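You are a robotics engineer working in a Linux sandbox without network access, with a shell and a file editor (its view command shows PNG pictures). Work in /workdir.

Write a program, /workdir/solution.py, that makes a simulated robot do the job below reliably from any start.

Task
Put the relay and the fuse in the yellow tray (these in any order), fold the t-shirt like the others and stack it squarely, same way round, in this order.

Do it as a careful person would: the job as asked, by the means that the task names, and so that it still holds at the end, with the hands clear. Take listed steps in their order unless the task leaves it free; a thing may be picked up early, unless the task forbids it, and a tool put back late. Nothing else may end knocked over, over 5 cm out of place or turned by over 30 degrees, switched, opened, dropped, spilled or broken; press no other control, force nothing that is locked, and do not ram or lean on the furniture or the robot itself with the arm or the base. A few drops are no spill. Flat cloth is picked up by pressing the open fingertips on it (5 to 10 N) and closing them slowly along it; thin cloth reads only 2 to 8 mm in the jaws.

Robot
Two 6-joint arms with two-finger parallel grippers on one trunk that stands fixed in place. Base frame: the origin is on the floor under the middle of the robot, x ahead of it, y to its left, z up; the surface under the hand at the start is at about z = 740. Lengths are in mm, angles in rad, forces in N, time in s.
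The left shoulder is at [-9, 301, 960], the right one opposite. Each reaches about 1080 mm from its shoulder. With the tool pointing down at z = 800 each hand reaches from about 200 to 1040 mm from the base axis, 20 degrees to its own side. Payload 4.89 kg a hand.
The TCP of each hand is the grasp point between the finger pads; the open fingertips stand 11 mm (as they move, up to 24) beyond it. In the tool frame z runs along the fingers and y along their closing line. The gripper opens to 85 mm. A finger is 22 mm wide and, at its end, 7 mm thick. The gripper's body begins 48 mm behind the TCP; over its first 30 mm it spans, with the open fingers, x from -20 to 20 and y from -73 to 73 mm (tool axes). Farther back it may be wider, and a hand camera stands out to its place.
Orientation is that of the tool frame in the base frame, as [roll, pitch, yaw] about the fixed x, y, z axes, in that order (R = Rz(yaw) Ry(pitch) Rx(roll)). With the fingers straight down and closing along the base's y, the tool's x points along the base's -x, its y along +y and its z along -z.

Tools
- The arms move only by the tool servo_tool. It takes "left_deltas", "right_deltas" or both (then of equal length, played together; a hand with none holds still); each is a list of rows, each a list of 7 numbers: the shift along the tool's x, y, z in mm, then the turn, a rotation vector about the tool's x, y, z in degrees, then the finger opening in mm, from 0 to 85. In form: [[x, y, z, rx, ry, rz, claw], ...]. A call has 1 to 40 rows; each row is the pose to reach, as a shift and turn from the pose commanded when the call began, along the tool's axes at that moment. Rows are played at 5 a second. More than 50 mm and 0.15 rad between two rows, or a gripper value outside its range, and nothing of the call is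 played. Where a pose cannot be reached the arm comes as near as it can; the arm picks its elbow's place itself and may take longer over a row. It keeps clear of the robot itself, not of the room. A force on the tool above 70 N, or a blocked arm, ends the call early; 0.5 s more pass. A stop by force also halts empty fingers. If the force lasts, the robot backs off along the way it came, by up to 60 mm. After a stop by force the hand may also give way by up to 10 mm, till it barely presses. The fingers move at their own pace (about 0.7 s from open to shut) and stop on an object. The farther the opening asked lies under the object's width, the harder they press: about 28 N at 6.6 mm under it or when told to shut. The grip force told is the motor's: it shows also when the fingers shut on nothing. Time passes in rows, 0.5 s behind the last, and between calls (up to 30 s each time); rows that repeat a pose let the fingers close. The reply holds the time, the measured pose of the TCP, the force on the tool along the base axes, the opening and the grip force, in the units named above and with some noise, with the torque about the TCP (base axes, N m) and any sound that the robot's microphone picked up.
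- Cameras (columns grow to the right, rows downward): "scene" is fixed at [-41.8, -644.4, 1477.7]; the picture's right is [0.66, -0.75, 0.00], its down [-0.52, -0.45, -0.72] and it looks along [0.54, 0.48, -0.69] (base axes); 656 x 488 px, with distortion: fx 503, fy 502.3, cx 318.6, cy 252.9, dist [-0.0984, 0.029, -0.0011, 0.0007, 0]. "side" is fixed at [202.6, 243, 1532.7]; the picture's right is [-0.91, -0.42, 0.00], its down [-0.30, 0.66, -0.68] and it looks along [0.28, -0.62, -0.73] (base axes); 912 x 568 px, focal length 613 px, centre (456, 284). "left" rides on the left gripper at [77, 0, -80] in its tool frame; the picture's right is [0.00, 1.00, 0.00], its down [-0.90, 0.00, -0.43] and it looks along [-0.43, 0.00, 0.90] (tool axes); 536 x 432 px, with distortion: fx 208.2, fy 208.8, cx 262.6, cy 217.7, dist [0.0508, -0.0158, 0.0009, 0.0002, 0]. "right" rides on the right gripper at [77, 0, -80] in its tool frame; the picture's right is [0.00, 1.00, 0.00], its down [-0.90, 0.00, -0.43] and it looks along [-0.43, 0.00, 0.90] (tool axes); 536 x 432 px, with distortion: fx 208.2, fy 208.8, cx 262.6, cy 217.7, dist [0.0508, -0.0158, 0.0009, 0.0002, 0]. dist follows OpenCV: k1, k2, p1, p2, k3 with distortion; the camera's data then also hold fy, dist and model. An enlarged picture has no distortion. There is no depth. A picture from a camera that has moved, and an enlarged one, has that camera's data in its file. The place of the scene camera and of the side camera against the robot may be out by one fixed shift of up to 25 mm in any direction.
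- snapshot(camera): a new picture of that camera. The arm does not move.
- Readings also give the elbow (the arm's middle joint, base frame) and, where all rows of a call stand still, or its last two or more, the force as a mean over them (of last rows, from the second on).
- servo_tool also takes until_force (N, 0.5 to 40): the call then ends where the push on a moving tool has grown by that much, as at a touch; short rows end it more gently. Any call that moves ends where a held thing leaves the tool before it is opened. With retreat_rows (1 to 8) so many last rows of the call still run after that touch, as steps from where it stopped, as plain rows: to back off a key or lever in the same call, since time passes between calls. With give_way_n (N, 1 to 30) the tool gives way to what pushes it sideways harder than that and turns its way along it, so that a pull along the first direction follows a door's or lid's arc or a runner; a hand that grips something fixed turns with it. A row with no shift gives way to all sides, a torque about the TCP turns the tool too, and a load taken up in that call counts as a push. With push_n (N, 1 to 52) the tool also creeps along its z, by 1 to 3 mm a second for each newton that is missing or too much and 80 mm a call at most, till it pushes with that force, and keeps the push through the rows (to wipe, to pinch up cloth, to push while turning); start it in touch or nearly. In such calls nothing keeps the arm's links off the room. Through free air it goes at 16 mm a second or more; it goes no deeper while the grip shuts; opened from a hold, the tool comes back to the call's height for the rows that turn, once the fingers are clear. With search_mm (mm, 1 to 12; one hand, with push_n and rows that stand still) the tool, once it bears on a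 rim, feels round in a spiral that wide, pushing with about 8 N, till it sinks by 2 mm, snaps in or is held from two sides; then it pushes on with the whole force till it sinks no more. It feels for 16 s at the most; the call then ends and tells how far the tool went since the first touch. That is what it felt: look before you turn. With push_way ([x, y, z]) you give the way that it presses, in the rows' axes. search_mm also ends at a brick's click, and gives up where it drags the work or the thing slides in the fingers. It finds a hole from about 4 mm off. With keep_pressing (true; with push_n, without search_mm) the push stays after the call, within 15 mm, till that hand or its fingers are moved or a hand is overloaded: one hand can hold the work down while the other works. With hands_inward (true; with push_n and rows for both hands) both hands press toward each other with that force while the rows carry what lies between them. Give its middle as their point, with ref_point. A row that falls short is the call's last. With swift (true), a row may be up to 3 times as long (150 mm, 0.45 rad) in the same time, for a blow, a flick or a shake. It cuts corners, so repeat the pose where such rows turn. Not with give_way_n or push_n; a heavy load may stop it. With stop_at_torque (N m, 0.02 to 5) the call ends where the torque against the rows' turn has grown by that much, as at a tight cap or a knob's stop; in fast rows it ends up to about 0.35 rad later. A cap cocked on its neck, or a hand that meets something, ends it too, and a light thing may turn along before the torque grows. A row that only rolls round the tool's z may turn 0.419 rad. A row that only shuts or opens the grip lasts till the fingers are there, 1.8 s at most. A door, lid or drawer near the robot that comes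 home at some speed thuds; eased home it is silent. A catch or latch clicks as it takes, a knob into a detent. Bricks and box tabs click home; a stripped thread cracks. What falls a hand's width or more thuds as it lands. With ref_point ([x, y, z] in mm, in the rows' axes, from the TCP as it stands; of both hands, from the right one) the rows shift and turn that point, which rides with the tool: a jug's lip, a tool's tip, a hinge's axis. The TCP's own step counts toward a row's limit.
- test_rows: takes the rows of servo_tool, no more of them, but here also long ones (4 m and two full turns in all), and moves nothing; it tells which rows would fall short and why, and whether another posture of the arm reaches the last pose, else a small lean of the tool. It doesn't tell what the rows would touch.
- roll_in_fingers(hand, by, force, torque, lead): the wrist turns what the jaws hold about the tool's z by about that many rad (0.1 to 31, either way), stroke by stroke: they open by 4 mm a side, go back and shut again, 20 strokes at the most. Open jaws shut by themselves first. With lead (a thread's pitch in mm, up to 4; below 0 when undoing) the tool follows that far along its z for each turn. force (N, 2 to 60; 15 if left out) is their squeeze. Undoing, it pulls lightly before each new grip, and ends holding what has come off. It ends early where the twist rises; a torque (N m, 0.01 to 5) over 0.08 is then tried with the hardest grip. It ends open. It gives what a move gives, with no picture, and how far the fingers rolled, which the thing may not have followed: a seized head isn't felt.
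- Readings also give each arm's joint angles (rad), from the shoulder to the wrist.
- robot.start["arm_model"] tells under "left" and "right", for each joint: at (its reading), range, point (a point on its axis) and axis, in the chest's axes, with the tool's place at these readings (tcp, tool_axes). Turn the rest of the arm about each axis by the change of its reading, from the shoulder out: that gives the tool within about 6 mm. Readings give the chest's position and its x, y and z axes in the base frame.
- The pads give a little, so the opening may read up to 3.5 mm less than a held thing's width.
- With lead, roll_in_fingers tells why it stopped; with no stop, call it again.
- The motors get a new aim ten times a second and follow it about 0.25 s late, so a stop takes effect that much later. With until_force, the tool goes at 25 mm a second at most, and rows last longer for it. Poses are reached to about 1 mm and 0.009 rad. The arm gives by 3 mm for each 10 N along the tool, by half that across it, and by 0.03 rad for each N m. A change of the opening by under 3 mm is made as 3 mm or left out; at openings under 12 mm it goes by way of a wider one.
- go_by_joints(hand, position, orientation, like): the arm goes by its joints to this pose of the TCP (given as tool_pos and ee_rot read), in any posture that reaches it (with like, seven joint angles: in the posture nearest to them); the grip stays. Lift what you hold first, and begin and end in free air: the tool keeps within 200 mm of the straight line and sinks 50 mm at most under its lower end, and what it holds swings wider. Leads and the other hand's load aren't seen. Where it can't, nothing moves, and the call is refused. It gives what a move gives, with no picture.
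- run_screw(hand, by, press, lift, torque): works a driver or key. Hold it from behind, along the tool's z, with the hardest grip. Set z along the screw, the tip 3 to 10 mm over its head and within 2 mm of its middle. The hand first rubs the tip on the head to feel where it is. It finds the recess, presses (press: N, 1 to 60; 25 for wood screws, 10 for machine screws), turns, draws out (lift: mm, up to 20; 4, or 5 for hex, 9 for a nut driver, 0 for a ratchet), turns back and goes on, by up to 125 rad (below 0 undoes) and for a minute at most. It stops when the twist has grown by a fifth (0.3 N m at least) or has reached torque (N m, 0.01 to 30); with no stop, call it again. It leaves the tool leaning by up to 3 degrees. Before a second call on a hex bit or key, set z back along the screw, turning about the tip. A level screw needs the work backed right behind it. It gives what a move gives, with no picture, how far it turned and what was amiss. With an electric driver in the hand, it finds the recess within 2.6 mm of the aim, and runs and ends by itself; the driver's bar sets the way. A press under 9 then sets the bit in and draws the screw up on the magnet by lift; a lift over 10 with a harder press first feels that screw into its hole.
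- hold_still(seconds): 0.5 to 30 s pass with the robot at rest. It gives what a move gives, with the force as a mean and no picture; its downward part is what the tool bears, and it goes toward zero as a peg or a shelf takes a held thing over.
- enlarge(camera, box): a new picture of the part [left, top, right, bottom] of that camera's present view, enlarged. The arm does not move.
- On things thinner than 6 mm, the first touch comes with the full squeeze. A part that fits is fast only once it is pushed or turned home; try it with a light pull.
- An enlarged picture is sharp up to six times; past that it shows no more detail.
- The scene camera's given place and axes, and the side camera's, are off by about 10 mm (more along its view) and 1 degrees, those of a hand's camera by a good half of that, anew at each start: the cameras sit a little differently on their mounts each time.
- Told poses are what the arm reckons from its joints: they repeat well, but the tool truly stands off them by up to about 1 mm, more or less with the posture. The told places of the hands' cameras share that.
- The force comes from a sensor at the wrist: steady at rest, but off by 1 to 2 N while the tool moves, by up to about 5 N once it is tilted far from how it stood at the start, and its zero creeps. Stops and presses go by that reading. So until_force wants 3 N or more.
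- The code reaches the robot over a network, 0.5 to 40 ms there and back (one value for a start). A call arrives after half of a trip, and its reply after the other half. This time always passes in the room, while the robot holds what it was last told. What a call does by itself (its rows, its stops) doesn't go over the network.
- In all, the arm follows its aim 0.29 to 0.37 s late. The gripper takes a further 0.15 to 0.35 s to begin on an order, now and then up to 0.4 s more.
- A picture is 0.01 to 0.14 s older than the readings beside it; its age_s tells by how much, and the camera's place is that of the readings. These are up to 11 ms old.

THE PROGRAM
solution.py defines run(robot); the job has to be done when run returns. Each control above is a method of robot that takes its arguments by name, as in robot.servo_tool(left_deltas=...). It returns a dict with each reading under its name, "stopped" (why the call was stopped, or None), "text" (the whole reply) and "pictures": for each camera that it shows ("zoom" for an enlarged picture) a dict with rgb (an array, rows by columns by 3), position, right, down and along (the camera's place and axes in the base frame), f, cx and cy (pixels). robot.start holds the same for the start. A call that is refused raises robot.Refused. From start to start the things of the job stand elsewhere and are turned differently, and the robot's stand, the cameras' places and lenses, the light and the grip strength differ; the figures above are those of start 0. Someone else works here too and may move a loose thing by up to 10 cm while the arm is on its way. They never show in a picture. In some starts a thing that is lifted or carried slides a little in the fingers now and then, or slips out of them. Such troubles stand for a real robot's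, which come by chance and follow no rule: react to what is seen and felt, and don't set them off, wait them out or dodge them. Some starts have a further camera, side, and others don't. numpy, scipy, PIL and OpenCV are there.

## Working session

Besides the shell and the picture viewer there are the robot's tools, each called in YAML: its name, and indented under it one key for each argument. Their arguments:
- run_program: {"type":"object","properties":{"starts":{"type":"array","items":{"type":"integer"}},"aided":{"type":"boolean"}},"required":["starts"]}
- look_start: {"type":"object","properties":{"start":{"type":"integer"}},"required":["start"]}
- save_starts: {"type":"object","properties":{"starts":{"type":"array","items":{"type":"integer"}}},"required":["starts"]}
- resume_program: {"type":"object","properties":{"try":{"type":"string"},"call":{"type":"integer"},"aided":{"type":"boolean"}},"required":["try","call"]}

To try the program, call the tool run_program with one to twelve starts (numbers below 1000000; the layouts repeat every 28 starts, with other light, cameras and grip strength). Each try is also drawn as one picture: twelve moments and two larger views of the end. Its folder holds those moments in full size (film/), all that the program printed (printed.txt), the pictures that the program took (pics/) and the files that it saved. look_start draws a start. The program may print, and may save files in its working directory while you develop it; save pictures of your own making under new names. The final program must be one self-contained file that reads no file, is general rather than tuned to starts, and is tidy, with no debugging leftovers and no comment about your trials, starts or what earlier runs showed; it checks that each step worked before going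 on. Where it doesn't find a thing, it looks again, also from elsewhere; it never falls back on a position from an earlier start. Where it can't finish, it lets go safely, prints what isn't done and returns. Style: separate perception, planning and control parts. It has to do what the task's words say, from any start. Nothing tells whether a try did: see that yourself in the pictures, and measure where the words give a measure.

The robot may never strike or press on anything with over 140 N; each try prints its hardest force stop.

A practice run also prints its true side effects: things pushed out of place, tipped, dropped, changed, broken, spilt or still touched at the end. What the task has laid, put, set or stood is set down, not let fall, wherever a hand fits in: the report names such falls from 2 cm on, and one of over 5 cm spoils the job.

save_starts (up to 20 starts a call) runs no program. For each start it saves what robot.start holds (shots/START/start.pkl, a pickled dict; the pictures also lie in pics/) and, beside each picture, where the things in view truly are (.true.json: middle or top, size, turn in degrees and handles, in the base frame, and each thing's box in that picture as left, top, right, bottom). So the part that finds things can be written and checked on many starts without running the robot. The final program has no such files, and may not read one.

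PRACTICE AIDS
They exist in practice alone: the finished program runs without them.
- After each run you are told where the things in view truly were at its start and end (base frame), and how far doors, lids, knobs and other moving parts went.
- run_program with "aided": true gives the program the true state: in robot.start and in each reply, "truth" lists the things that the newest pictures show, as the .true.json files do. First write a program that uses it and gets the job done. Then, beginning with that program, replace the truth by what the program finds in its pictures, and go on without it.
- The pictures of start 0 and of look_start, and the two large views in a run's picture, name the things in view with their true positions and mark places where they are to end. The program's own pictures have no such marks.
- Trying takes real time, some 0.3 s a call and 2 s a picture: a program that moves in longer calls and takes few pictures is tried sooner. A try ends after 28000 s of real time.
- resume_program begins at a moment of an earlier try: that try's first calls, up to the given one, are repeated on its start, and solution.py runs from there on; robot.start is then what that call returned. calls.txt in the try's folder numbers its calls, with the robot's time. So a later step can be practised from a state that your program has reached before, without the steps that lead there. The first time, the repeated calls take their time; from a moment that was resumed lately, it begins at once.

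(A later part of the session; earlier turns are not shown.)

```bash
cd /workdir; for s in $(seq 100 111); do echo "== $s"; grep -h 'tucked\|stacked\|hung2\|TROUBLE\|flat?' runs/021_start$s/log.txt | cut -c1-150 | sed 's/|.*//' | grep -v 'hung2' ; done | cut -c1-130
```

```text
== 100
[#207 t=300.6 real=4659] flat? 0.0 [607.5 643.5 669. ] [234.5 216.5] [-177.5 -168.5] crease 0.026 
[#222 t=324.0 real=5060] flat? 0.5 [646.5 654.  667.5] [234.5 227. ] [-170.  -156.5] crease 0.048 
[#236 t=345.1 real=5394] flat? 1.0 [609.  654.  670.5] [234.5 237.5] [-171.5 -170. ] crease 0.002 
[#248 t=369.7 real=5697] tucked 0.67 Patch(centre=([688.9, -69.4]), angle=(88.89885565877222), length=0, width=0) [349.5 352.5 354
[#264 t=417.6 real=5782] tucked 0.67 Patch(centre=([688.6, -68.9]), angle=(88.84794819634956), length=0, width=0) [346.5 351.  354
[#280 t=439.7 real=6148] stacked [-23.6 -10.1  61.3   0.6] bulge 12 neck 0.016 crease 0.014 
[#281 t=439.7 real=6149] TROUBLE cloth sticks out of the stack 
[#383 t=614.6 real=8937] flat? 0.0 [673.5 667.5 667.5] [237.5 230. ] [-206.  -207.5] crease 0.012 
[#395 t=638.7 real=9300] tucked 0.66 Patch(centre=([640.8, -96.3]), angle=(86.94949765278919), length=0, width=0) [357.  361.5 361
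[#411 t=686.1 real=9378] tucked 0.66 Patch(centre=([640., -96.]), angle=(86.89966081380098), length=0, width=0) [357.  361.5 361.5
[#427 t=708.3 real=9813] stacked [-21.5  -4.9  18.6   3.1] bulge 5 neck 0.034 crease 0.000 
== 101
[#123 t=175.2 real=2370] flat? 0.0 [595.5 613.5 622.5] [234.5 227. ] [-207.5 -212. ] crease 0.002 
[#138 t=198.3 real=2797] flat? 0.5 [634.5 613.5 667.5] [240.5 234.5] [-197. -200.] crease 0.001 
[#151 t=223.4 real=3103] tucked 0.69 Patch(centre=([732.4, -35.8]), angle=(89.32782236753691), length=0, width=0) [348.  352.5 342
[#163 t=255.6 real=3164] tucked 0.68 Patch(centre=([730.7, -37.4]), angle=(89.06666305262445), length=0, width=0) [349.5 348.  340
[#179 t=277.3 real=3519] stacked [ 1.6 -7.4 19.2  5.7] bulge 4 neck 0.014 crease 0.001 
[#180 t=277.3 real=3520] TROUBLE the shirt does not lie smooth with its collar on top 
[#321 t=519.0 real=7019] flat? 0.5 [669. 678. 687.] [231.5 245. ] [-195.5 -210.5] crease 0.013 
[#334 t=544.4 real=7277] tucked 0.60 Patch(centre=([714.2, -90.5]), angle=(90.22031643166608), length=0, width=0) [357.  358.5 349
[#354 t=599.8 real=7375] tucked 0.60 Patch(centre=([713.5, -90.6]), angle=(90.08847231331266), length=0, width=0) [357.  357.  349
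[#370 t=620.7 real=8598] stacked [-26.5  -4.9   9.9   5.5] bulge 5 neck 0.013 crease 0.000 
[#371 t=620.7 real=8599] TROUBLE the shirt does not lie smooth with its collar on top 
[#575 t=957.1 real=13431] flat? 1.0 [639.  628.5 592.5] [236. 239.] [-171.5 -171.5] crease 0.039 
[#590 t=980.1 real=13821] flat? 1.0 [643.5 636.  598.5] [236. 230.] [-153.5 -141.5] crease 0.036 
[#604 t=1002.0 real=14107] flat? 1.0 [634.5 646.5 418.5] [239.  252.5] [-125.  -105.5] crease 0.032 
[#639 t=1057.5 real=14684] flat? 1.0 [672.  675.  664.5] [239.  231.5] [-191.  -198.5] crease 0.001 
[#651 t=1077.3 real=14903] tucked 0.66 Patch(centre=([731.1, -52.9]), angle=(89.61674666464323), length=0, width=0) [360.  360.  3
[#667 t=1119.1 real=14974] tucked 0.65 Patch(centre=([732. , -53.4]), angle=(89.675020057432), length=0, width=0) [360.  358.5 358
[#682 t=1140.5 real=15186] stacked [-22.8  -7.5  27.5   2.3] bulge 6 neck 0.019 crease 0.001 
[#683 t=1140.5 real=15187] TROUBLE cloth sticks out of the stack 
== 102
[#163 t=237.0 real=3661] flat? 0.0 [678.  684.  685.5] [239.  228.5] [-206. -209.] crease 0.002 
[#176 t=261.9 real=3988] tucked 0.64 Patch(centre=([629.4, -72.1]), angle=(89.71814441240718), length=0, width=0) [355.5 352.5 351
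[#192 t=306.0 real=4068] tucked 0.63 Patch(centre=([627.9, -72.4]), angle=(89.45674313123754), length=0, width=0) [352.5 349.5 351
[#208 t=328.9 real=4638] stacked [-29.6   2.7  27.2  -2. ] bulge 4 neck 0.027 crease 0.005 
[#209 t=328.9 real=4639] TROUBLE cloth sticks out of the stack 
[#394 t=634.8 real=9307] flat? 1.0 [655.5 694.5 498. ] [222.5 336.5] [-135.5 -113. ] crease 0.034 
[#511 t=815.8 real=12003] flat? 0.3 [618.  631.5 657. ] [221. 248.] [-158. -140.] crease 0.124 
[#526 t=839.6 real=12357] flat? 0.9 [636.  672.  682.5] [243.5 266. ] [-156.5 -155. ] crease 0.062 
[#538 t=863.9 real=12676] tucked 0.48 Patch(centre=([743.9, -77.2]), angle=(95.19132482586214), length=0, width=0) [378. 369. 351.
[#550 t=900.5 real=12745] tucked 0.46 Patch(centre=([708.6, -78.5]), angle=(100.41673557588766), length=0, width=0) [396.  375.  3
[#566 t=926.0 real=13107] stacked [-27.7   9.   31.    4.3] bulge 13 neck 0.021 crease 0.012 
[#567 t=926.0 real=13108] TROUBLE cloth sticks out of the stack 
== 103
[#126 t=179.7 real=2421] flat? 0.0 [679.5 661.5 645. ] [236. 218.] [-219.5 -230. ] crease 0.079 
[#142 t=204.8 real=2811] flat? 0.5 [655.5 669.  681. ] [236.  228.5] [-200. -221.] crease 0.011 
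[#155 t=226.4 real=3096] tucked 0.61 Patch(centre=([656.9,  33. ]), angle=(89.29601024397266), length=0, width=0) [352.5 363.  364
[#175 t=269.2 real=3170] tucked 0.61 Patch(centre=([655.1,  32.5]), angle=(89.18547039438798), length=0, width=0) [354.  361.5 363
[#191 t=291.1 real=3511] stacked [-21.8  -4.7   2.9   6.4] bulge 18 neck 0.032 crease 0.000 
[#192 t=291.1 real=3513] TROUBLE cloth sticks out of the stack 
[#319 t=497.7 real=6390] flat? 0.0 [666. 657. 648.] [231.5 227. ] [-198.5 -206. ] crease 0.015 
[#332 t=521.9 real=6683] tucked 0.64 Patch(centre=([668.4,  25.8]), angle=(91.29495830054502), length=0, width=0) [361.5 361.5 354
[#347 t=552.8 real=6736] TROUBLE the pile is not to be seen 
[#362 t=577.1 real=6777] TROUBLE the pile is not to be seen 
[#538 t=841.7 real=11812] flat? 1.0 [681.  679.5 675. ] [239.  240.5] [-212. -215.] crease 0.007 
[#550 t=865.6 real=12037] tucked 0.61 Patch(centre=([632.4,   7. ]), angle=(88.30199875594867), length=0, width=0) [355.5 366.  36
[#557 t=872.2 real=12050] TROUBLE the pile is not to be seen 
[#663 t=1032.7 real=14434] flat? 1.0 [682.5 676.5 666. ] [237.5 227. ] [-207.5 -210.5] crease 0.003 
[#676 t=1056.9 real=14668] tucked 0.58 Patch(centre=([642.3,  17.9]), angle=(89.16884541427885), length=0, width=0) [352.5 358.5 3
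[#690 t=1089.2 real=14719] tucked 0.59 Patch(centre=([642.3,  17.9]), angle=(89.16884541427885), length=0, width=0) [355.5 358.5 3
[#706 t=1112.4 real=14970] stacked [-19.4   1.2   2.8   6.4] bulge 21 neck 0.018 crease 0.000 
[#707 t=1112.4 real=14971] TROUBLE cloth sticks out of the stack 
== 104
[#146 t=206.0 real=2879] flat? 0.5 [673.5 663.  663. ] [240.5 236. ] [-213.5 -224. ] crease 0.001 
[#159 t=229.6 real=3170] tucked 0.66 Patch(centre=([512.7, -82. ]), angle=(87.96939077406368), length=0, width=0) [355.5 360.  361
[#179 t=282.6 real=3259] tucked 0.65 Patch(centre=([510.6, -82. ]), angle=(87.80762333722902), length=0, width=0) [351.  360.  361
[#195 t=303.2 real=3614] stacked [ 1.3 -4.  19.6 10.2] bulge 4 neck 0.036 crease 0.000 
== 105
[#224 t=329.5 real=5355] flat? 1.0 [682.5 688.5 696. ] [221. 236.] [-198.5 -201.5] crease 0.001 
[#237 t=353.9 real=5610] TROUBLE the shirt does not lie where it was laid 
    sheet, frame = self.sight_tucked(self.tuck_hem(*self.unfold(sheet)))[:2]
  File "solution.py", line 1903, in sight_tucked
[#341 t=521.5 real=8814] flat? 0.0 [681.  670.5 655.5] [228.5 243.5] [-204.5 -203. ] crease 0.002 
[#357 t=546.8 real=9322] flat? 0.5 [396. 672. 663.] [153.5 123.5] [-255.5 -302. ] crease 0.065 
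[#372 t=570.7 real=9614] flat? 1.0 [679.5 685.5 687. ] [225.5 234.5] [-188.  -195.5] crease 0.014 
[#385 t=595.7 real=9985] tucked 0.57 Patch(centre=([ 727. , -123.8]), angle=(90.43706413658664), length=0, width=0) [360.  358.5 3
[#405 t=650.9 real=10088] tucked 0.57 Patch(centre=([ 727.5, -123.5]), angle=(90.5363118217718), length=0, width=0) [360.  361.5 3
[#421 t=673.7 real=10673] stacked [-27.7   0.1  11.8  -2.2] bulge 25 neck 0.013 crease 0.018 
[#422 t=673.7 real=10674] TROUBLE cloth sticks out of the stack 
[#536 t=872.0 real=13221] flat? 1.0 [667.5 670.5 673.5] [203. 218.] [-218. -221.] crease 0.002 
[#549 t=898.0 real=13500] tucked 0.45 Patch(centre=([ 665.8, -111.6]), angle=(91.75827253701331), length=0, width=0) [372.  370.5 
[#573 t=957.4 real=13610] tucked 0.45 Patch(centre=([ 689.4, -113.7]), angle=(82.14970563071739), length=0, width=0) [357.  370.5 
[#590 t=980.8 real=13987] stacked [-30.8   2.2  39.8  10.5] bulge 10 neck 0.028 crease 0.000 
[#591 t=980.8 real=13989] TROUBLE cloth sticks out of the stack 
== 106
[#131 t=189.8 real=2617] TROUBLE the shirt slipped from the fingers 
    sheet, frame = self.sight_tucked(self.tuck_hem(*self.unfold(sheet)))[:2]
[#268 t=402.8 real=5916] flat? 0.0 [666.  651.  646.5] [228.5 207.5] [-210.5 -234.5] crease 0.076 
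[#283 t=426.3 real=6221] flat? 0.5 [672.  670.5 676.5] [237.5 228.5] [-209. -218.] crease 0.004 
[#296 t=446.6 real=6491] tucked 0.63 Patch(centre=([590.1, -42.6]), angle=(86.16983473244895), length=0, width=0) [351.  360.  358
[#312 t=491.6 real=6564] tucked 0.66 Patch(centre=([587.9, -40.9]), angle=(85.86469681604193), length=0, width=0) [348.  358.5 358
[#329 t=516.5 real=6933] stacked [-14.7   3.7   5.9  -4.2] bulge 4 neck 0.013 crease 0.001 
[#330 t=516.5 real=6934] TROUBLE the shirt does not lie smooth with its collar on top 
[#458 t=721.2 real=10495] flat? 1.0 [645.  658.5 672. ] [227. 251.] [-210.5 -209. ] crease 0.059 
[#471 t=744.0 real=10818] tucked 0.55 Patch(centre=([613.6, -39.8]), angle=(87.95947004861722), length=0, width=0) [358.5 360.  35
[#491 t=796.5 real=10905] tucked 0.56 Patch(centre=([614.1, -38. ]), angle=(87.88467762613543), length=0, width=0) [355.5 358.5 35
[#508 t=819.1 real=11249] stacked [-24.4   7.8  14.   -0.2] bulge 4 neck 0.023 crease 0.006 
[#509 t=819.1 real=11251] TROUBLE the shirt does not lie smooth with its collar on top 
[#642 t=1038.0 real=13958] TROUBLE the shirt slipped from the fingers 
    sheet, frame = self.sight_tucked(self.tuck_hem(*self.unfold(sheet)))[:2]
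[#693 t=1118.2 real=14694] TROUBLE the shirt does not come open 
    sheet, frame = self.sight_tucked(self.tuck_hem(*self.unfold(sheet)))[:2]
== 107
[#255 t=394.3 real=5898] flat? 0.0 [675. 678. 678.] [239. 236.] [-206. -224.] crease 0.002 
[#267 t=419.0 real=6147] tucked 0.64 Patch(centre=([645.3, -84.4]), angle=(90.8424810983086), length=0, width=0) [360. 360. 357.] 
[#283 t=466.8 real=6233] tucked 0.64 Patch(centre=([645.6, -84.9]), angle=(90.89554943713698), length=0, width=0) [358.5 358.5 354
[#299 t=489.8 real=6617] stacked [-14.7  -5.9  54.6  -4.7] bulge 4 neck 0.032 crease 0.006 
[#300 t=489.8 real=6618] TROUBLE cloth sticks out of the stack 
[#371 t=621.4 real=8510] flat? 0.0 [690.  685.5 687. ] [243.5 236. ] [-227. -233.] crease 0.004 
[#385 t=647.5 real=8813] tucked 0.63 Patch(centre=([ 639.6, -152.5]), angle=(87.34332258390504), length=0, width=0) [360. 360. 360
[#401 t=693.6 real=8893] tucked 0.63 Patch(centre=([ 640.6, -152.4]), angle=(87.63876640806562), length=0, width=0) [360. 360. 357
[#417 t=715.6 real=9407] stacked [-26.1   5.5  33.3   0.5] bulge 8 neck 0.049 crease 0.014 
[#418 t=715.6 real=9408] TROUBLE cloth sticks out of the stack 
[#512 t=884.2 real=11677] flat? 1.0 [663.  646.5 673.5] [236. 230.] [-210.5 -222.5] crease 0.069 
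[#524 t=907.8 real=11880] tucked 0.58 Patch(centre=([639.2, -78.2]), angle=(89.66557457326425), length=0, width=0) [354.  358.5 36
[#540 t=951.2 real=11949] tucked 0.58 Patch(centre=([636.8, -79.1]), angle=(89.28367251434497), length=0, width=0) [351.  361.5 36
[#557 t=974.3 real=12292] stacked [-25.9  -8.5  62.1  -2.1] bulge 4 neck 0.014 crease 0.085 
[#558 t=974.3 real=12293] TROUBLE cloth sticks out of the stack 
== 108
[#144 t=209.5 real=3082] flat? 0.0 [682.5 681.  666. ] [236.  225.5] [-216.5 -222.5] crease 0.012 
[#157 t=232.3 real=3373] tucked 0.57 Patch(centre=([542.3, -70.6]), angle=(91.40074294903195), length=0, width=0) [360.  355.5 357
[#177 t=285.5 real=3459] tucked 0.57 Patch(centre=([542.5, -70.6]), angle=(91.64963763686538), length=0, width=0) [361.5 357.  354
[#193 t=310.2 real=3907] stacked [-24.5  -4.4   1.9   0.9] bulge 7 neck 0.045 crease 0.027 
[#194 t=310.2 real=3908] TROUBLE the shirt does not lie smooth with its collar on top 
[#485 t=784.7 real=11612] flat? 1.0 [663. 669. 684.] [236.  231.5] [-215.  -222.5] crease 0.001 
[#498 t=804.7 real=11865] tucked 0.64 Patch(centre=([539.1, -68.4]), angle=(89.36515440518284), length=0, width=0) [367.5 364.5 35
[#518 t=858.5 real=11955] tucked 0.64 Patch(centre=([540.1, -68.2]), angle=(89.38818262695128), length=0, width=0) [369.  364.5 35
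[#535 t=880.8 real=12309] stacked [-25.2  -0.4   1.7  -1.9] bulge 5 neck 0.018 crease 0.005 
[#536 t=880.8 real=12310] TROUBLE the shirt does not lie smooth with its collar on top 
[#676 t=1118.0 real=15022] TROUBLE the shirt does not come open 
    sheet, frame = self.sight_tucked(self.tuck_hem(*self.unfold(sheet)))[:2]
== 109
[#217 t=316.7 real=4683] flat? 0.5 [664.5 678.  684. ] [227.  228.5] [-189.5 -203. ] crease 0.025 
[#221 t=323.2 real=4760] TROUBLE a move was cut short: stopped in row 9 (right hand): the force on the tool passed its limit at 70
[#242 t=354.9 real=5201] flat? 0.0 [670.5 681.  684. ] [237.5 216.5] [-186.5 -195.5] crease 0.068 
[#256 t=377.1 real=5484] flat? 0.5 [633.  672.  691.5] [242. 257.] [-174.5 -180.5] crease 0.006 
[#269 t=401.6 real=5750] tucked 0.62 Patch(centre=([ 551.6, -168.4]), angle=(90.06554558081358), length=0, width=0) [352.5 355.5 3
[#285 t=446.8 real=5834] tucked 0.59 Patch(centre=([ 551. , -169.1]), angle=(90.1929919042662), length=0, width=0) [352.5 352.5 34
[#302 t=471.2 real=6227] stacked [-21.3  -6.6   9.7   9.8] bulge 3 neck 0.004 crease 0.006 
[#303 t=471.2 real=6228] TROUBLE the shirt does not lie smooth with its collar on top 
[#410 t=648.4 real=8955] flat? 0.5 [657. 678. 684.] [243.5 263. ] [-185.  -183.5] crease 0.033 
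[#422 t=671.3 real=9413] tucked 0.58 Patch(centre=([ 551.7, -212.4]), angle=(92.18337140117262), length=0, width=0) [375.  366.  3
[#438 t=716.9 real=9478] tucked 0.57 Patch(centre=([ 560.7, -212.5]), angle=(91.82688741792897), length=0, width=0) [373.5 366.  3
[#454 t=741.6 real=9884] stacked [-16.6  -6.6  15.1  14.1] bulge 8 neck 0.025 crease 0.000 
[#455 t=741.6 real=9885] TROUBLE the shirt does not lie smooth with its collar on top 
[#649 t=1048.8 real=14255] flat? 1.0 [660. 675. 687.] [237.5 251. ] [-195.5 -204.5] crease 0.017 
[#661 t=1070.7 real=14469] tucked 0.57 Patch(centre=([ 547.2, -193.4]), angle=(94.30573245529533), length=0, width=0) [373.5 363. 
[#681 t=1124.4 real=14561] tucked 0.59 Patch(centre=([ 549.7, -192.4]), angle=(95.19963318795911), length=0, width=0) [375. 363. 3
[#697 t=1147.8 real=14928] stacked [-19.5  -2.9  11.4   6.9] bulge 5 neck 0.016 crease 0.005 
[#698 t=1147.8 real=14929] TROUBLE the shirt does not lie smooth with its collar on top 
== 110
[#148 t=207.7 real=3012] flat? 0.0 [681.  670.5 666. ] [233. 215.] [-225.5 -240.5] crease 0.072 
[#163 t=232.4 real=3368] flat? 0.5 [639.  654.  670.5] [234.5 221. ] [-216.5 -231.5] crease 0.080 
[#178 t=255.7 real=3706] flat? 1.0 [655.5 667.5 687. ] [237.5 233. ] [-209.  -213.5] crease 0.023 
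[#191 t=280.1 real=4059] tucked 0.63 Patch(centre=([551.4, -24.3]), angle=(87.19581068489711), length=0, width=0) [351.  355.5 352
[#207 t=321.9 real=4134] tucked 0.62 Patch(centre=([551.6, -24.9]), angle=(87.27922471522028), length=0, width=0) [352.5 352.5 352
[#223 t=346.9 real=4595] stacked [-25.5  -4.8  53.    1.1] bulge 5 neck 0.042 crease 0.040 
[#224 t=346.9 real=4596] TROUBLE cloth sticks out of the stack 
[#306 t=483.7 real=6408] flat? 0.0 [685.5 684.  681. ] [237.5 227. ] [-192.5 -212. ] crease 0.020 
[#318 t=503.1 real=6658] tucked 0.58 Patch(centre=([534.6,  -8.7]), angle=(90.1788368839465), length=0, width=0) [352.5 354.  351.
[#338 t=557.0 real=6748] tucked 0.58 Patch(centre=([533.3,  -7.8]), angle=(90.213485914423), length=0, width=0) [354.  354.  349.5
[#355 t=579.4 real=7107] stacked [-30.4  -5.   13.3   0.2] bulge 5 neck 0.012 crease 0.034 
[#356 t=579.4 real=7108] TROUBLE the shirt does not lie smooth with its collar on top 
[#443 t=732.9 real=9878] TROUBLE the shirt slipped from the fingers 
    sheet, frame = self.sight_tucked(self.tuck_hem(*self.unfold(sheet)))[:2]
[#569 t=935.9 real=13086] flat? 0.9 [669.  679.5 684. ] [240.5 237.5] [-200. -188.] crease 0.030 
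[#581 t=957.0 real=13383] tucked 0.61 Patch(centre=([540.7, -31.3]), angle=(90.97927015014146), length=0, width=0) [367.5 355.5 35
[#589 t=978.8 real=13425] tucked 0.61 Patch(centre=([541.1, -30.9]), angle=(90.85970230540238), length=0, width=0) [366.  358.5 35
[#605 t=1004.9 real=13847] stacked [-21.6  -7.5   6.4   5.4] bulge 4 neck 0.038 crease 0.010 
== 111
[#265 t=393.8 real=5740] flat? 0.5 [666.  673.5 676.5] [236.  249.5] [-207.5 -215. ] crease 0.040 
[#274 t=406.8 real=5897] TROUBLE the shirt slipped from the fingers 
    sheet, frame = self.sight_tucked(self.tuck_hem(*self.unfold(sheet)))[:2]
[#401 t=599.0 real=9414] TROUBLE the shirt slipped from the fingers 
    sheet, frame = self.sight_tucked(self.tuck_hem(*self.unfold(sheet)))[:2]
[#525 t=785.5 real=12585] TROUBLE the shirt slipped from the fingers 
    sheet, frame = self.sight_tucked(self.tuck_hem(*self.unfold(sheet)))[:2]
[#637 t=959.2 real=14664] flat? 1.0 [664.5 675.  678. ] [245.  264.5] [-198.5 -200. ] crease 0.000 
[#650 t=984.2 real=14862] tucked 0.48 Patch(centre=([ 705.8, -161.2]), angle=(88.32481380273722), length=0, width=0) [379.5 378.  
[#668 t=1028.0 real=14931] tucked 0.47 Patch(centre=([ 703. , -161.4]), angle=(87.81921547046977), length=0, width=0) [379.5 376.5
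[#685 t=1050.2 real=15156] stacked [-27.2  -5.6  17.6  -0.5] bulge 4 neck 0.005 crease 0.002 
[#686 t=1050.2 real=15157] TROUBLE the shirt does not lie smooth with its collar on top 
```

```bash
cd /workdir; for r in 018_start18 019_start5 019_start15 020_start20 020_start7 020_start0 020_start21 020_start4 020_start9; do echo "== $r"; grep -h 'tucked\|stacked\|TROUBLE\|flat?' runs/$r/log.txt | sed 's/|.*//' ; done | cut -c1-130; cat src/d2_plan.py
```

```text
== 018_start18
[#62 t=81.7 real=1340] TROUBLE a move was cut short: stopped in row 4 (right hand): the held thing left the tool; the commanded po
    sheet, frame, long = self.sight_tucked(self.tuck_hem(*self.unfold()))
[#119 t=168.8 real=2295] flat? [661.5 675.  685.5] [ 192.5 -239.   222.5 -230. ] 
[#134 t=191.2 real=2487] flat? [691.5 685.5 682.5] [ 234.5 -212.   224.  -225.5] 
[#147 t=214.3 real=2724] tucked 0.64 Patch(centre=([ 625.1, -250.1]), angle=(90.34795587205647), length=0, width=0) [360.  361.5 3
[#175 t=284.2 real=2829] tucked 0.64 Patch(centre=([ 630.6, -250.1]), angle=(91.04794374085844), length=0, width=0) [361.5 361.5 3
[#191 t=307.1 real=3061] stacked [-15.8  -7.2   2.    9.6] 
== 019_start5
[#197 t=291.1 real=3294] flat? 1.0 [670.5 655.5 636. ] [231.5 222.5] [-198.5 -237.5] crease 0.042 
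[#209 t=310.0 real=3456] tucked 0.55 Patch(centre=([ 600.8, -279.9]), angle=(86.33003310127108), length=0, width=0) [367.5 379.5 3
[#233 t=371.8 real=3565] tucked 0.55 Patch(centre=([ 606.1, -281.6]), angle=(87.21932468855462), length=0, width=0) [367.5 378.  3
[#249 t=397.9 real=3834] stacked [-7.9 -2.5 19.9  0.5] neck 0.057 crease 0.067 0.005 
== 019_start15
[#191 t=283.9 real=3383] TROUBLE the arms have no room for a move 
[#271 t=405.8 real=4621] flat? 1.0 [670.5 652.5 637.5] [218.  216.5] [-194.  -216.5] crease 0.058 
[#283 t=425.1 real=4802] tucked 0.57 Patch(centre=([ 637.2, -369.7]), angle=(93.35145190971375), length=0, width=0) [387.  358.5 3
[#303 t=471.7 real=4871] tucked 0.53 Patch(centre=([ 636.2, -365.2]), angle=(93.77947648394446), length=0, width=0) [387.  357.  3
[#319 t=494.1 real=5107] stacked [-9.3  2.7 20.7  7.1] neck 0.050 crease 0.076 0.000 
== 020_start20
[#245 t=351.5 real=3353] flat? 0.5 [673.5 675.  666. ] [234.5 237.5] [-210.5 -233. ] crease 0.029 
[#258 t=374.8 real=3630] tucked 0.68 Patch(centre=([520.8, -98.6]), angle=(88.8356049568837), length=0, width=0) [360. 360. 360.] 
[#278 t=425.6 real=3731] tucked 0.68 Patch(centre=([521.1, -98.4]), angle=(88.81631103507401), length=0, width=0) [360. 360. 360.]
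[#294 t=447.1 real=4079] stacked [-8.8  0.3 -1.5  0.7] neck 0.042 crease 0.080 0.002 
== 020_start7
[#119 t=170.0 real=1391] flat? 0.0 [678.  654.  637.5] [236. 209.] [-200.  -222.5] crease 0.001 
[#131 t=192.3 real=1554] tucked 0.66 Patch(centre=([636.5, -92.1]), angle=(88.80948322146102), length=0, width=0) [360. 360. 363.]
[#147 t=233.7 real=1627] tucked 0.65 Patch(centre=([636.7, -92. ]), angle=(88.62388365784312), length=0, width=0) [360. 363. 363.]
[#163 t=257.3 real=1987] stacked [-10.2  -1.3   1.6   1.9] neck 0.040 crease 0.035 0.000 
[#207 t=329.4 real=2569] TROUBLE no end of the shirt lies free 
    sheet, frame, _ = self.sight_tucked(self.tuck_hem(*self.unfold(sheet)))
[#225 t=363.4 real=2944] TROUBLE a move was cut short: stopped in row 8 (left hand): the held thing left the tool; the commanded p
[#280 t=450.2 real=4030] TROUBLE a move was cut short: stopped in row 10 (right hand): the force on the tool passed its limit at 7
== 020_start0
[#178 t=261.3 real=2451] flat? 0.0 [678.  664.5 651. ] [237.5 225.5] [-203. -236.] crease 0.021 
[#190 t=282.1 real=2623] tucked 0.67 Patch(centre=([ 559.6, -339.8]), angle=(90.64961387824081), length=0, width=0) [364.5 363.  3
[#202 t=314.2 real=2679] tucked 0.67 Patch(centre=([ 562.7, -340. ]), angle=(90.92112110819133), length=0, width=0) [364.5 363.  3
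[#218 t=337.3 real=2945] stacked [-10.7  11.4  -2.3   2.8] neck 0.043 crease 0.074 0.013 
[#255 t=405.5 real=3596] TROUBLE the shirt is not to be seen 
[#268 t=426.1 real=3859] TROUBLE the shirt is not to be seen 
== 020_start21
[#102 t=131.6 real=1039] flat? 0.0 [589.5 639.  634.5] [170.  168.5] [-236. -260.] crease 0.005 
[#116 t=152.2 real=1288] flat? 0.5 [675. 672. 675.] [227. 227.] [-186.5 -204.5] crease 0.010 
[#128 t=168.3 real=1455] TROUBLE a move was cut short: out of reach 
    sheet, frame, _ = self.sight_tucked(self.tuck_hem(*self.unfold(sheet)))
[#149 t=201.8 real=1834] TROUBLE a move was cut short: stopped in row 10 (right hand): the held thing left the tool; the commanded
[#175 t=238.3 real=2452] TROUBLE a move was cut short: stopped in row 3 (left hand): the force on the tool passed its limit at 70 
[#203 t=280.2 real=2851] TROUBLE a move was cut short: stopped in row 8 (right hand): the held thing left the tool; the commanded 
[#316 t=456.9 real=4922] flat? 0.5 [666.  658.5 663. ] [219.5 219.5] [-167. -191.] crease 0.123 
== 020_start4
[#143 t=207.0 real=1761] flat? 0.5 [678.  678.  679.5] [231.5 228.5] [-219.5 -237.5] crease 0.000 
[#156 t=231.1 real=2008] tucked 0.69 Patch(centre=([607.1, -92.1]), angle=(88.1607778756539), length=0, width=0) [358.5 360.  364.
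[#172 t=274.1 real=2082] tucked 0.67 Patch(centre=([608. , -90.9]), angle=(88.33853119004755), length=0, width=0) [360.  361.5 361
[#188 t=299.3 real=2418] stacked [-16.9  -4.8  60.6  -4.6] neck 0.038 crease 0.075 0.010 
[#189 t=299.3 real=2419] TROUBLE cloth sticks out of the stack 
== 020_start9
[#139 t=203.9 real=1739] flat? 0.5 [673.5 651.  631.5] [177.5 167. ] [-218.  -243.5] crease 0.003 
[#151 t=221.4 real=1979] TROUBLE a move was cut short: out of reach 
    sheet, frame, _ = self.sight_tucked(self.tuck_hem(*self.unfold(sheet)))
[#265 t=402.1 real=4019] flat? 0.0 [580.5 586.5 610.5] [200. 176.] [-189.5 -209. ] crease 0.104 
[#280 t=425.5 real=4306] flat? 0.5 [610.5 621.  607.5] [212. 176.] [-188. -215.] crease 0.089 
[#295 t=449.0 real=4552] flat? 1.0 [594.  610.5 591. ] [213.5 173. ] [-185.  -210.5] crease 0.067 


# ======================================================================================
# Planning: handling the shirt
# ======================================================================================
HANG = TABLE + 810
TIP = 24.0
SWAYS = np.array([(0.0, 0.0)] + [lean * way(a) for lean, step in ((10, 60), (21, 36), (33, 30)) for a in range(0, 360, step)])
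# A line of cloth that two hands hold: its middle, direction and height, the fingers' lean, and how steeply it falls.
Bar = namedtuple('Bar', 'middle angle z lean slope', defaults=[(0.0, 0.0), 0.0])


def pinch_pose(arm, xy, closing, gap, floor, wall, prefer=None):
    """The most upright pose with both open fingertips on a spot, closing along an angle if the arm can."""
    wanted = nearest_yaw(arm, xy, closing, -35.0 * arm.side if prefer is None else prefer)
    options = [(yaw, lean) for yaw in np.linspace(wanted, arm.heading(xy), 7) for lean in range(-38, 39, 2)]
    poses = np.array([pose(xy - fingertip(gap) * way(lean)[1] * way(yaw),
                           floor + 2 + vec(fingertip(gap), 11) @ abs(way(lean)), yaw, gap, lean * way(yaw))
                      for yaw, lean in options])
    length, (room, links) = arm.stretch(poses[:, :3], poses[:, LEAN]), arm.shape(poses)
    good = (length < arm.FARTHEST - 6) & (length > arm.NEAREST + 3) & (room > 0) & (wall_room(links, wall) > 0)
    cost = np.where(good, [abs(lean) + 0.35 * abs(yaw - wanted) for yaw, lean in options], np.inf)
    return poses[np.argmin(cost)] if good.any() else None


def tip_offset(lean):
    """From the TCP to the tips of the shut fingers."""
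    tilt = np.radians(norm(lean, axis=-1, keepdims=True))
    return TIP * np.concatenate([unit(lean) * np.sin(tilt), -np.cos(tilt)], -1)


def bar_of(held):
    """The line from the first hand's fingertips to the second's, and its length."""
    a, b = (p[:3] + tip_offset(p[LEAN]) for p in held.values())
    return Bar((a + b)[:2] / 2, angle_of(b - a), (a + b)[2] / 2), norm((b - a)[:2])


def carried(arms, held, course, wall, stretch=0.0):
    """Waypoints by which two hands take the line between them along a course, leaning to keep clear of each other."""
    start, length = bar_of(held)
    legs, last = {h: [] for h in held}, {h: np.zeros(2) for h in held}
    for bar in course:
        poses, costs, links = [], [], []
        for (hand, p), end in zip(held.items(), (-0.5, 0.5)):
            out, down = end * (length + stretch) * way(bar.slope)
            tips = pose(bar.middle + out * way(bar.angle), bar.z - down + TIP, p[YAW] + wrap(bar.angle - start.angle), 0, bar.lean)
            tried = arms[hand].leaned(tips + np.pad(SWAYS, ((0, 0), (4, 1))))
            tried[:, :3] -= tip_offset(tried[:, LEAN]) + TIP * UP
            room, shape = own_room(arms[hand], tried, wall)
            poses.append(tried)
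            links.append(shape)
            costs.append(4 * np.maximum(0, 12 - room) + norm(tried[:, LEAN] - bar.lean, axis=1) + 0.6 * norm(SWAYS - last[hand], axis=1))
        cost = np.add.outer(*costs)
        for count in (1, 400):
            i, j = np.unravel_index(np.argsort(cost, None)[:count], cost.shape)
            squeeze = np.maximum(0, 45 - link_distance(links[0][i], links[1][j]))
            if not squeeze.any():
                break
        best = np.argmin(cost[i, j] + 3 * squeeze)
        for hand, tried, k in zip(held, poses, (i[best], j[best])):
            legs[hand].append(tried[k])
            last[hand] = SWAYS[k]
    return legs


def lifted(start, top):
    """The course from a line on the table up to one in the air: straight up at first, then over."""
    turn, rise = wrap(top.angle - start.angle), top.z - start.z
    return [Bar(start.middle + k * (top.middle - start.middle), start.angle + k * turn, start.z + rise * h)
            for k, h in ((0, 0.1), (0.05, 0.4), (0.3, 0.75), (0.65, 0.97), (1, 1))]


def reared(start, length, top, slope):
    """The same, but the line's first end rises ahead of the other, so that cloth which lies across it slides off."""
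    foot, turn = start.middle + length / 2 * way(start.angle), wrap(top.angle - start.angle)
    course = [Bar(foot - length / 2 * way(s)[0] * way(start.angle), start.angle, start.z + rise + length / 2 * way(s)[1], slope=s)
              for s, rise in ((0.1 * slope, 25), (0.45 * slope, 30), (0.8 * slope, 35), (slope, 70))]
    middle = (course[-1].middle + top.middle) / 2
    return course + [Bar(middle, start.angle + turn / 2, top.z - 0.4 * length * way(0.6 * slope)[1], slope=0.6 * slope), top]


def draped(end, ahead, profile, tilt):
    """The course that lays down what hangs from a line; the profile is (distance before the end, height above it)."""
    last = len(profile) - 1
    return [Bar(end.middle - before * ahead, end.angle, end.z + height, -tilt * ahead * max(0, 1 - (last - i) / 2))
            for i, (before, height) in enumerate(profile)]


class Lane:
    """The free part of the mat between the tray and the pile, and how the arms reach it."""

    def __init__(self, arms, near, wall, tray, pile, room):
        self.arms, self.near, self.wall, self.tray, self.pile, self.room = arms, near, wall, tray, pile, room
        self.left, self.right = tray.corners()[:, 1].min(), pile.corners()[:, 1].max() + 10

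    def middle(self, right_room, left_room):
        """The y nearest to the robot's middle that leaves so much room to the pile and to the tray."""
        low, high = self.right + right_room, self.left - left_room
        return np.clip(-70.0, low, high) if low < high else (low + high) / 2

    def depth(self, right, left):
        """The x up to which the mat is free between two y's."""
        xs = np.arange(self.near + 395, self.wall, 10)
        free = self.room(np.stack(np.meshgrid(xs, np.linspace(right, left, 25)), -1)).min(0) > 35
        return xs[max(0, np.logical_and.accumulate(free).sum() - 1)]

    def floor(self, xy):
        return PILE_TOP if self.pile.outside(xy) < 70 else TABLE

    def pinch(self, hand, xy, closing, gap, floor=TABLE, prefer=None):
        return pinch_pose(self.arms[hand], xy, closing, gap, floor, self.wall, prefer)

    def reach(self, ys, z, lean):
        """The least and the greatest x at which the hands reach their y's at a height, leaning so far at most."""
        xs = np.arange(150.0, self.wall - 55, 10)
        good = np.ones(len(xs), bool)
        for hand, y in ys.items():
            arm = self.arms[hand]
            poses = np.array([pose((x, y), z, 0, 0) for x in xs])
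            poses[:, YAW] = arm.heading(poses)
            poses = arm.leaned(poses)
            good &= (arm.shape(poses)[0] > 5) & (norm(poses[:, LEAN], axis=1) <= lean)
        if not good.any():
            raise Trouble('the hands do not both reach the free part of the mat')
        run = xs[blobs(good[None], 1)[0][0]]
        return run[0], run[-1]

    def within_reach(self, bar, length):
        """A line along y, moved along x as far as the hands need it."""
        ys = {h: bar.middle[1] + SIDE[h] * length / 2 for h in HANDS}
        return bar._replace(middle=vec(np.clip(bar.middle[0], *self.reach(ys, bar.z + TIP, 60)), bar.middle[1]))

    def hold(self, points, closing, gap, floor, plan):
        """How two hands best pinch two spots and take them along the course that a plan makes of their line."""
        options = []
        for order in (HANDS, HANDS[::-1]):
            choices = [[self.pinch(h, xy, closing, gap, floor, prefer) for prefer in (-88, 88)] for h, xy in zip(order, points)]
            for pair in itertools.product(*([p for p in c if p is not None] for c in choices)):
                held = dict(zip(order, pair))
                if spare_room(self.arms, {h: p[None] for h, p in held.items()}, self.wall) < -12:
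                    continue
                legs = carried(self.arms, held, sum(plan(*bar_of(held)), []), self.wall)
                paths = densify(self.arms, {h: [shifted(p, 100), p] + legs[h] for h, p in held.items()}, 45.0)
                room = spare_room(self.arms, paths, self.wall)
                effort = sum(norm(p[-1, LEAN]) + norm(held[h][LEAN]) + abs(p[:, YAW] - self.arms[h].heading(p)).max() / 12
                             for h, p in paths.items())
                options.append((3 * min(room, 30) - effort, room, held))
        return max(options, key=lambda o: o[0], default=(-np.inf, -np.inf, None))

    def trail(self, hand):
        """Where the low end of the shirt comes down from a hand, and where that hand goes to draw it out."""
        arm, other = self.arms[hand], self.arms[OTHER[hand]]
        spots = Chart((self.near + 95, self.right + 50), (self.near + 480, self.left - 50), 25.0).xy.reshape(-1, 2)
        aloft = arm.shape(arm.leaned(np.array([pose(xy, HANG, arm.heading(xy), 0) for xy in spots])))[0]
        taken = norm(spots - other.base[:2], axis=1)
        options = []
        for turn in range(-40, 81, 20):
            ends = spots + 330 * way(arm.side * (90 + turn))
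            line = np.linspace(spots, ends, 5)
            free = np.min([self.tray.outside(line).min(0) - 110, self.pile.outside(line).min(0) - 60,
                           line[3, :, 0] - self.near - 80, self.left - line[3, :, 1],
                           self.room(line).min(0) - 60, self.wall - 170 - ends[:, 0], 4 * (aloft - 2),
                           taken - 400, 900 - taken, norm(ends - arm.base[:2], axis=1) - 330], 0)
            score = np.minimum(free, 30) - abs(turn) / 4 - norm((spots + ends) / 2 - (560, -60), axis=1) / 25
            options.append((score.max(), spots[np.argmax(score)], ends[np.argmax(score)]))
        return max(options, key=lambda o: o[0])[1:]

    def side_course(self, start, length, sense, slope):
        """Hangs the shirt from one side and lays it flat, away from the robot (sense 1) or toward it (-1)."""
        y = self.middle(385, 380) - 250 + length / 2
        ys = {h: y + SIDE[h] * length / 2 for h in HANDS}
        low, high = self.reach(ys, TABLE + 35, 30)
        if sense > 0:
            x = min(high, self.wall - 100, self.depth(y - 330, y + 330) - 20, np.clip(895, self.near + 395, max(820, self.near + 455)))
        else:
            x = max(low, self.near + 25)
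        profile = [(575, 565), (430, 400), (300, 265), (160, 125), (62, 42), (0, 0)]
        end = Bar(vec(x, y), 90.0 - 3.5 * (sense > 0), TABLE + 12)
        course = [self.within_reach(bar, length) for bar in draped(end, vec(sense, 0), profile, 0)]
        return reared(start, length, course[0], slope) if slope else lifted(start, course[0]), course[1:]

    def tuck_course(self, start, _, short):
        """Lifts the flat shirt by a line across it and lays it down over its hem, which points toward the tray."""
        y = min(self.left - 42, start.middle[1] + 320) - short
        profile = [(358, 330), (280, 245), (175, 138), (72, 46), (0, 0)]
        course = draped(Bar(vec(start.middle[0], y), 0.0, TABLE + 16), vec(0, 1), profile, 20)
        return lifted(start, course[0]), course[1:]

    def stack_course(self, start, offset):
        """Hangs the shirt from a side fold and lays it on the pile there and back, so that both sides go under."""
        pile = self.pile
        end = Bar(pile.point(offset, -122), pile.angle + 180, PILE_TOP + 26)
        profile = [(40, 520), (55, 470), (270, 262), (165, 150), (100, 75), (45, 28), (0, 0)]
        course = draped(end, -way(pile.angle + 90), profile, 30)
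        return lifted(start, course[0]), course[1:]

    def stack_strain(self, centres, angles):
        """How hard it is for the hands to lay the shirt on a pile at these poses."""
        frames = np.exp(1j * angles)
        left, right = (complex(*self.arms[h].base[:2]) for h in HANDS)
        far = np.maximum(abs(centres + frames * (-160 + 142j) - left), abs(centres + frames * (-160 - 128j) - left) + 15)
        near = abs(centres + frames * (95 - 128j) - right)
        crossed = abs(centres + frames * (-160 - 128j) - right)
        overhang = self.near - centres.real + abs(frames.real) * PACKET[0] / 2 + abs(frames.imag) * PACKET[1] / 2
        askew = abs(wrap(np.degrees(angles) + 85))
        return sum(weight * np.maximum(0, excess) for weight, excess in (
            (0.4, far - 930), (2, far - 1015), (1, 370 - near), (0.4, 430 - crossed), (2, 340 - crossed),
            (0.35, overhang), (2.5, askew - 15)))
```

```bash
cd /workdir; cat dev/ends.py; cat dev/seq.py; ls runs/021_start100 | head -80; diff src_v6/g_shirt.py src/g_shirt.py | grep -n -A40 'def stack' | head -120
```

```text
import sys,re,glob,os
sys.path.insert(0,'/workdir/dev')
from t_end import *
def shots(run):
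    calls=[l.split() for l in open(run+'/calls.txt')]
    P=sorted(f for f in glob.glob(run+'/pics/*.png') if not os.path.basename(f).startswith('000'))
    return dict(zip([int(c[0]) for c in calls if c[3] in('snapshot','enlarge')],P))
ims=[]
for s in sys.argv[2:]:
    run='/workdir/runs/%s_start%s'%(sys.argv[1],s); S=shots(run); L=open(run+'/log.txt').read().split('\n'); F=None; P=None
    for i,l in enumerate(L):
        m=re.match(r'\[#(\d+) [^\]]*\] (.*)',l)
        if not m: continue
        n,t=int(m[1]),m[2]
        f=re.search(r'Patch\(centre=\(\[(.*?)\]\), angle=\(?([-\d.]+)',t)
        def loc(F):
            if not L[i+1].strip().startswith('~'): return ''
            c=np.array([[float(x) for x in w.split(',')] for w in L[i+1].split()[1:6]]); return ' '.join('%.0f,%.0f'%tuple(p) for p in F.local(c[:,:2]))
        if t.startswith('flat?'): flat=t[:90]
        if t.startswith('pile P'): P=Patch(vec(*map(float,f[1].split(','))),float(f[2]),372,286)
        if t.startswith('tucked'): F=Patch(vec(*map(float,f[1].split(','))),float(f[2]),0,0); tk=t[t.index('width=0)')+9:]+loc(F)
        if t.startswith('shut'): sh=t
        if t.startswith('stacked'):
            if 'pile truth' in L[i+2]: c=eval(L[i+2].split('truth')[1])[0]; P=Patch(vec(*c[0]),c[1],372,286)
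            print(s,flat,'\n  ',tk,'\n  ',sh,'\n  ',t[:70],loc(Patch(P.point(186,0),P.angle+180,0,0)))
            z=[p for k,p in S.items() if n-3<=k<=n and 'zoom' in p][-1]; im=top(z,P,PILE_TOP+14,m=60)[:,:406]; im=im.copy(); cv2.putText(im,'%s #%d'%(s,n),(4,16),0,.6,(0,0,0),2); ims.append(im)
while len(ims)%4: ims.append(ims[0]*0)
cv2.imwrite('/workdir/view/a.jpg',np.vstack([np.hstack(ims[i:i+4]) for i in range(0,len(ims),4)]))
import sys; sys.path.insert(0,'/workdir/dev')
from ds import *
ims=[]; SC=float(os.environ.get("SC",.37)); ONLY=os.environ.get("ONLY","").split()
for run in sys.argv[2:]:
    run='/workdir/runs/'+run; k=0
    for l in open(run+'/log.txt'):
        m=re.match(r'\[#(\d+) [^\]]*\] (\w+)(.*)',l)
        if not m: continue
        if m[2] in('end','tip','collar','tucked','stacked','side','tuck'):
            f=run+'/n%02d.jpg'%k; k+=1
            if re.fullmatch(sys.argv[1],m[2]) and os.path.exists(f) and (not ONLY or m[1] in ONLY):
                im=cv2.imread(f)[20:-10,10:680]; im=cv2.resize(im,None,fx=SC,fy=SC,interpolation=cv2.INTER_AREA); t='%s #%s %s%s'%(run.split('start')[1],m[1],m[2],m[3][:6].split('|')[0])
                cv2.putText(im,t,(3,13),0,.45,(0,0,0),3); cv2.putText(im,t,(3,13),0,.45,(255,255,255),1); ims.append(im)
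sheet_of(ims,int(2.6/SC),'/workdir/view/a.jpg'); print(len(ims))
calls.txt
film
film.png
log.txt
n00.jpg
n01.jpg
n02.jpg
n03.jpg
n04.jpg
n05.jpg
n06.jpg
n07.jpg
n08.jpg
n09.jpg
n10.jpg
n11.jpg
n12.jpg
n13.jpg
n14.jpg
n15.jpg
n16.jpg
n17.jpg
n18.jpg
n19.jpg
n20.jpg
n21.jpg
n22.jpg
n23.jpg
n24.jpg
n25.jpg
n26.jpg
n27.jpg
n28.jpg
n29.jpg
n30.jpg
n31.jpg
n32.jpg
n33.jpg
n34.jpg
n35.jpg
n36.jpg
n37.jpg
n38.jpg
n39.jpg
n40.jpg
n41.jpg
n42.jpg
n43.jpg
n44.jpg
pics
printed.txt
solution.py
238:<     def stack(self, frame, long):
239-<         """Hangs the tucked shirt from its near side fold and lays it on the pile."""
240-<         lane, side = self.lane, V.get('line', 140)
241-<         hem = 2 * long[0] - LENGTH
242-<         points = [frame.point(np.clip(hem + 42, 96, long[0] - 245), side), frame.point(long[0] - 23, side)]
243----
244:>     def stack(self, frame, long, pleated):
245->         """Hangs the tucked shirt from its near side fold, hem and all, and lays it on the pile."""
246->         lane, hem = self.lane, 2 * long[0] - LENGTH
247-361,362c392,397
248-<         _, room, held = lane.hold(points, frame.angle + 90, V.get('gap', 44), TABLE, plan)
249-<         note('stack %.0f %s' % (room, held))
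250----
251->         for span in (195, 222, 245):
252->             points = [frame.point(min(max(hem + 52, 108) + 28 * pleated, long[0] - 23 - span), 140), frame.point(long[0] - 23, 140)]
253->             _, room, held = lane.hold(points, frame.angle + 90, 44, TABLE, plan)
254->             note('stack %.0f %s' % (room, held))
255->             if room > 0:
256->                 break
257-364c399
258-<             raise Trouble('the arms have no room to lay the shirt on the pile')
259----
260->             raise Cramped('the arms have no room to lay the shirt on the pile')
261-367c402
262-<         self.lay(held, *plan(*bar_of(held)), V.get('speed', 240))
263----
264->         self.lay(held, plan, 240)
265-376,377c411,412
266-<         note('stacked %s neck %.3f crease %.3f %.3f' % (overhangs(sheet, pile), neckline_strength(close, frame, level), creased(close, frame, level, 0.035), creased(close, frame, level, 0.11)), 'scene', 'side', sheet=sheet, box=pile, level=PILE_TOP + 10, pile=True)
267-<         if overhangs(sheet, pile).max() > 23:
268----
269->         note('stacked %s bulge %.0f neck %.3f crease %.3f' % (overhangs(sheet, pile), bulge(sheet, pile), neckline_strength(close, frame, level), creased(close, frame, level, 0.11)), 'scene', 'side', sheet=sheet, box=pile, level=PILE_TOP + 10, pile=True)
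270->         if overhangs(sheet, pile).max() > 23 or bulge(sheet, pile) > 14:
271-401c436
272-<         sheet, frame, _ = self.sight_tucked(self.tuck_hem(*self.unfold(sheet)))
273----
274->         sheet, frame = self.sight_tucked(self.tuck_hem(*self.unfold(sheet)))[:2]
275-407c442,443
276-<         for _ in range(V.get('attempts', 12)):
277----
278->         cramped = 0
279->         while cramped < 3 and self.time_left() > (280 if self.on_pile else 130):
280-410c446
281-<             except Trouble as trouble:
282----
283->             except SETBACKS as trouble:
284-412a449
```

```bash
cd /workdir; python3 dev/ends.py 021 100 101 102 103 104 105 | cut -c1-200
```

```text
100 flat? 1.0 [609.  654.  670.5] [234.5 237.5] [-171.5 -170. ] crease 0.002 | 
   [346.5 351.  354. ] crease 0.007 | 
   shut | L 577 257 771 89 0 0 F-2,0,4 g6.1 R 573 41 769 89 0 0 F-1,1,2 g4.6 
   stacked [-23.6 -10.1  61.3   0.6] bulge 12 neck 0.016 crease 0.014 | 
100 flat? 0.0 [673.5 667.5 667.5] [237.5 230. ] [-206.  -207.5] crease 0.012 | 
   [357.  361.5 361.5] crease 0.026 | 
   shut | L 540 244 771 -93 -0 -0 F-1,-0,3 g5.3 R 528 18 769 -93 -0 -0 F-1,0,2 g7.2 
   stacked [-21.5  -4.9  18.6   3.1] bulge 5 neck 0.034 crease 0.000 | 
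101 flat? 0.5 [634.5 613.5 667.5] [240.5 234.5] [-197. -200.] crease 0.001 | 
   [349.5 348.  340.5] crease 0.173 | 
   shut | L 618 291 771 -91 -0 -0 F-2,-0,5 g4.8 R 615 96 769 89 0 0 F-2,1,2 g5.2 
   stacked [ 1.6 -7.4 19.2  5.7] bulge 4 neck 0.014 crease 0.001 | 
101 flat? 0.5 [669. 678. 687.] [231.5 245. ] [-195.5 -210.5] crease 0.013 | 
   [357.  357.  349.5] crease 0.143 | 
   shut | L 595 243 769 -90 0 -0 F-2,-1,3 g6.0 R 595 45 766 90 -0 0 F-2,1,4 g8.0 
   stacked [-26.5  -4.9   9.9   5.5] bulge 5 neck 0.013 crease 0.000 | 
101 flat? 1.0 [672.  675.  664.5] [239.  231.5] [-191.  -198.5] crease 0.001 | 
   [360.  358.5 358.5] crease 0.014 | 
   shut | L 616 284 771 -90 -0 -0 F-2,-0,5 g4.0 R 615 59 771 -90 -0 -0 F-2,1,2 g4.4 
   stacked [-22.8  -7.5  27.5   2.3] bulge 6 neck 0.019 crease 0.001 | 
102 flat? 0.0 [678.  684.  685.5] [239.  228.5] [-206. -209.] crease 0.002 | 
   [352.5 349.5 351. ] crease 0.045 | 
   shut | L 513 258 771 -91 -0 -0 F-1,-1,5 g7.1 R 511 63 769 89 0 0 F-0,0,2 g4.3 
   stacked [-29.6   2.7  27.2  -2. ] bulge 4 neck 0.027 crease 0.005 | 
102 flat? 0.9 [636.  672.  682.5] [243.5 266. ] [-156.5 -155. ] crease 0.062 | 
   [396.  375.  349.5] crease 0.075 | 
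   shut | L 525 267 766 -80 0 -0 F-2,-0,6 g4.0 R 560 75 769 100 -0 0 F-1,0,3 g6.5 
   stacked [-27.7   9.   31.    4.3] bulge 13 neck 0.021 crease 0.012 | 
103 flat? 0.5 [655.5 669.  681. ] [236.  228.5] [-200. -221.] crease 0.011 | 
   [354.  361.5 363. ] crease 0.018 | 
   shut | L 542 365 771 -91 -0 -0 F-1,0,3 g3.3 R 539 142 769 89 0 0 F-1,1,4 g7.6 
   stacked [-21.8  -4.7   2.9   6.4] bulge 18 neck 0.032 crease 0.000 | 
103 flat? 1.0 [682.5 676.5 666. ] [237.5 227. ] [-207.5 -210.5] crease 0.003 | 
   [355.5 358.5 357. ] crease 0.035 | 
   shut | L 529 352 769 -91 -0 -0 F-0,-0,4 g7.6 R 526 128 769 89 0 0 F0,-0,2 g3.6 
   stacked [-19.4   1.2   2.8   6.4] bulge 21 neck 0.018 crease 0.000 | 
104 flat? 0.5 [673.5 663.  663. ] [240.5 236. ] [-213.5 -224. ] crease 0.001 | 
   [351.  360.  361.5] crease 0.006 | 
   shut | L 405 249 771 -92 0 4 F-1,-0,4 g7.6 R 397 30 766 88 0 0 F-3,1,6 g5.9 
   stacked [ 1.3 -4.  19.6 10.2] bulge 4 neck 0.036 crease 0.000 | 
105 flat? 1.0 [679.5 685.5 687. ] [225.5 234.5] [-188.  -195.5] crease 0.014 | 
   [360.  361.5 354. ] crease 0.100 | 
   shut | L 606 212 771 -89 0 -0 F-3,-0,7 g6.4 R 608 15 766 -89 0 -0 F-3,-1,7 g3.6 
   stacked [-27.7   0.1  11.8  -2.2] bulge 25 neck 0.013 crease 0.018 | 
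105 flat? 1.0 [667.5 670.5 673.5] [203. 218.] [-218. -221.] crease 0.002 | 
   [357.  370.5 384. ] crease 0.063 | 
   shut | L 618 233 771 -98 -0 -0 F-1,0,1 g3.2 R 591 37 767 82 0 0 F-1,1,4 g4.0 
   stacked [-30.8   2.2  39.8  10.5] bulge 10 neck 0.028 crease 0.000 | 
```

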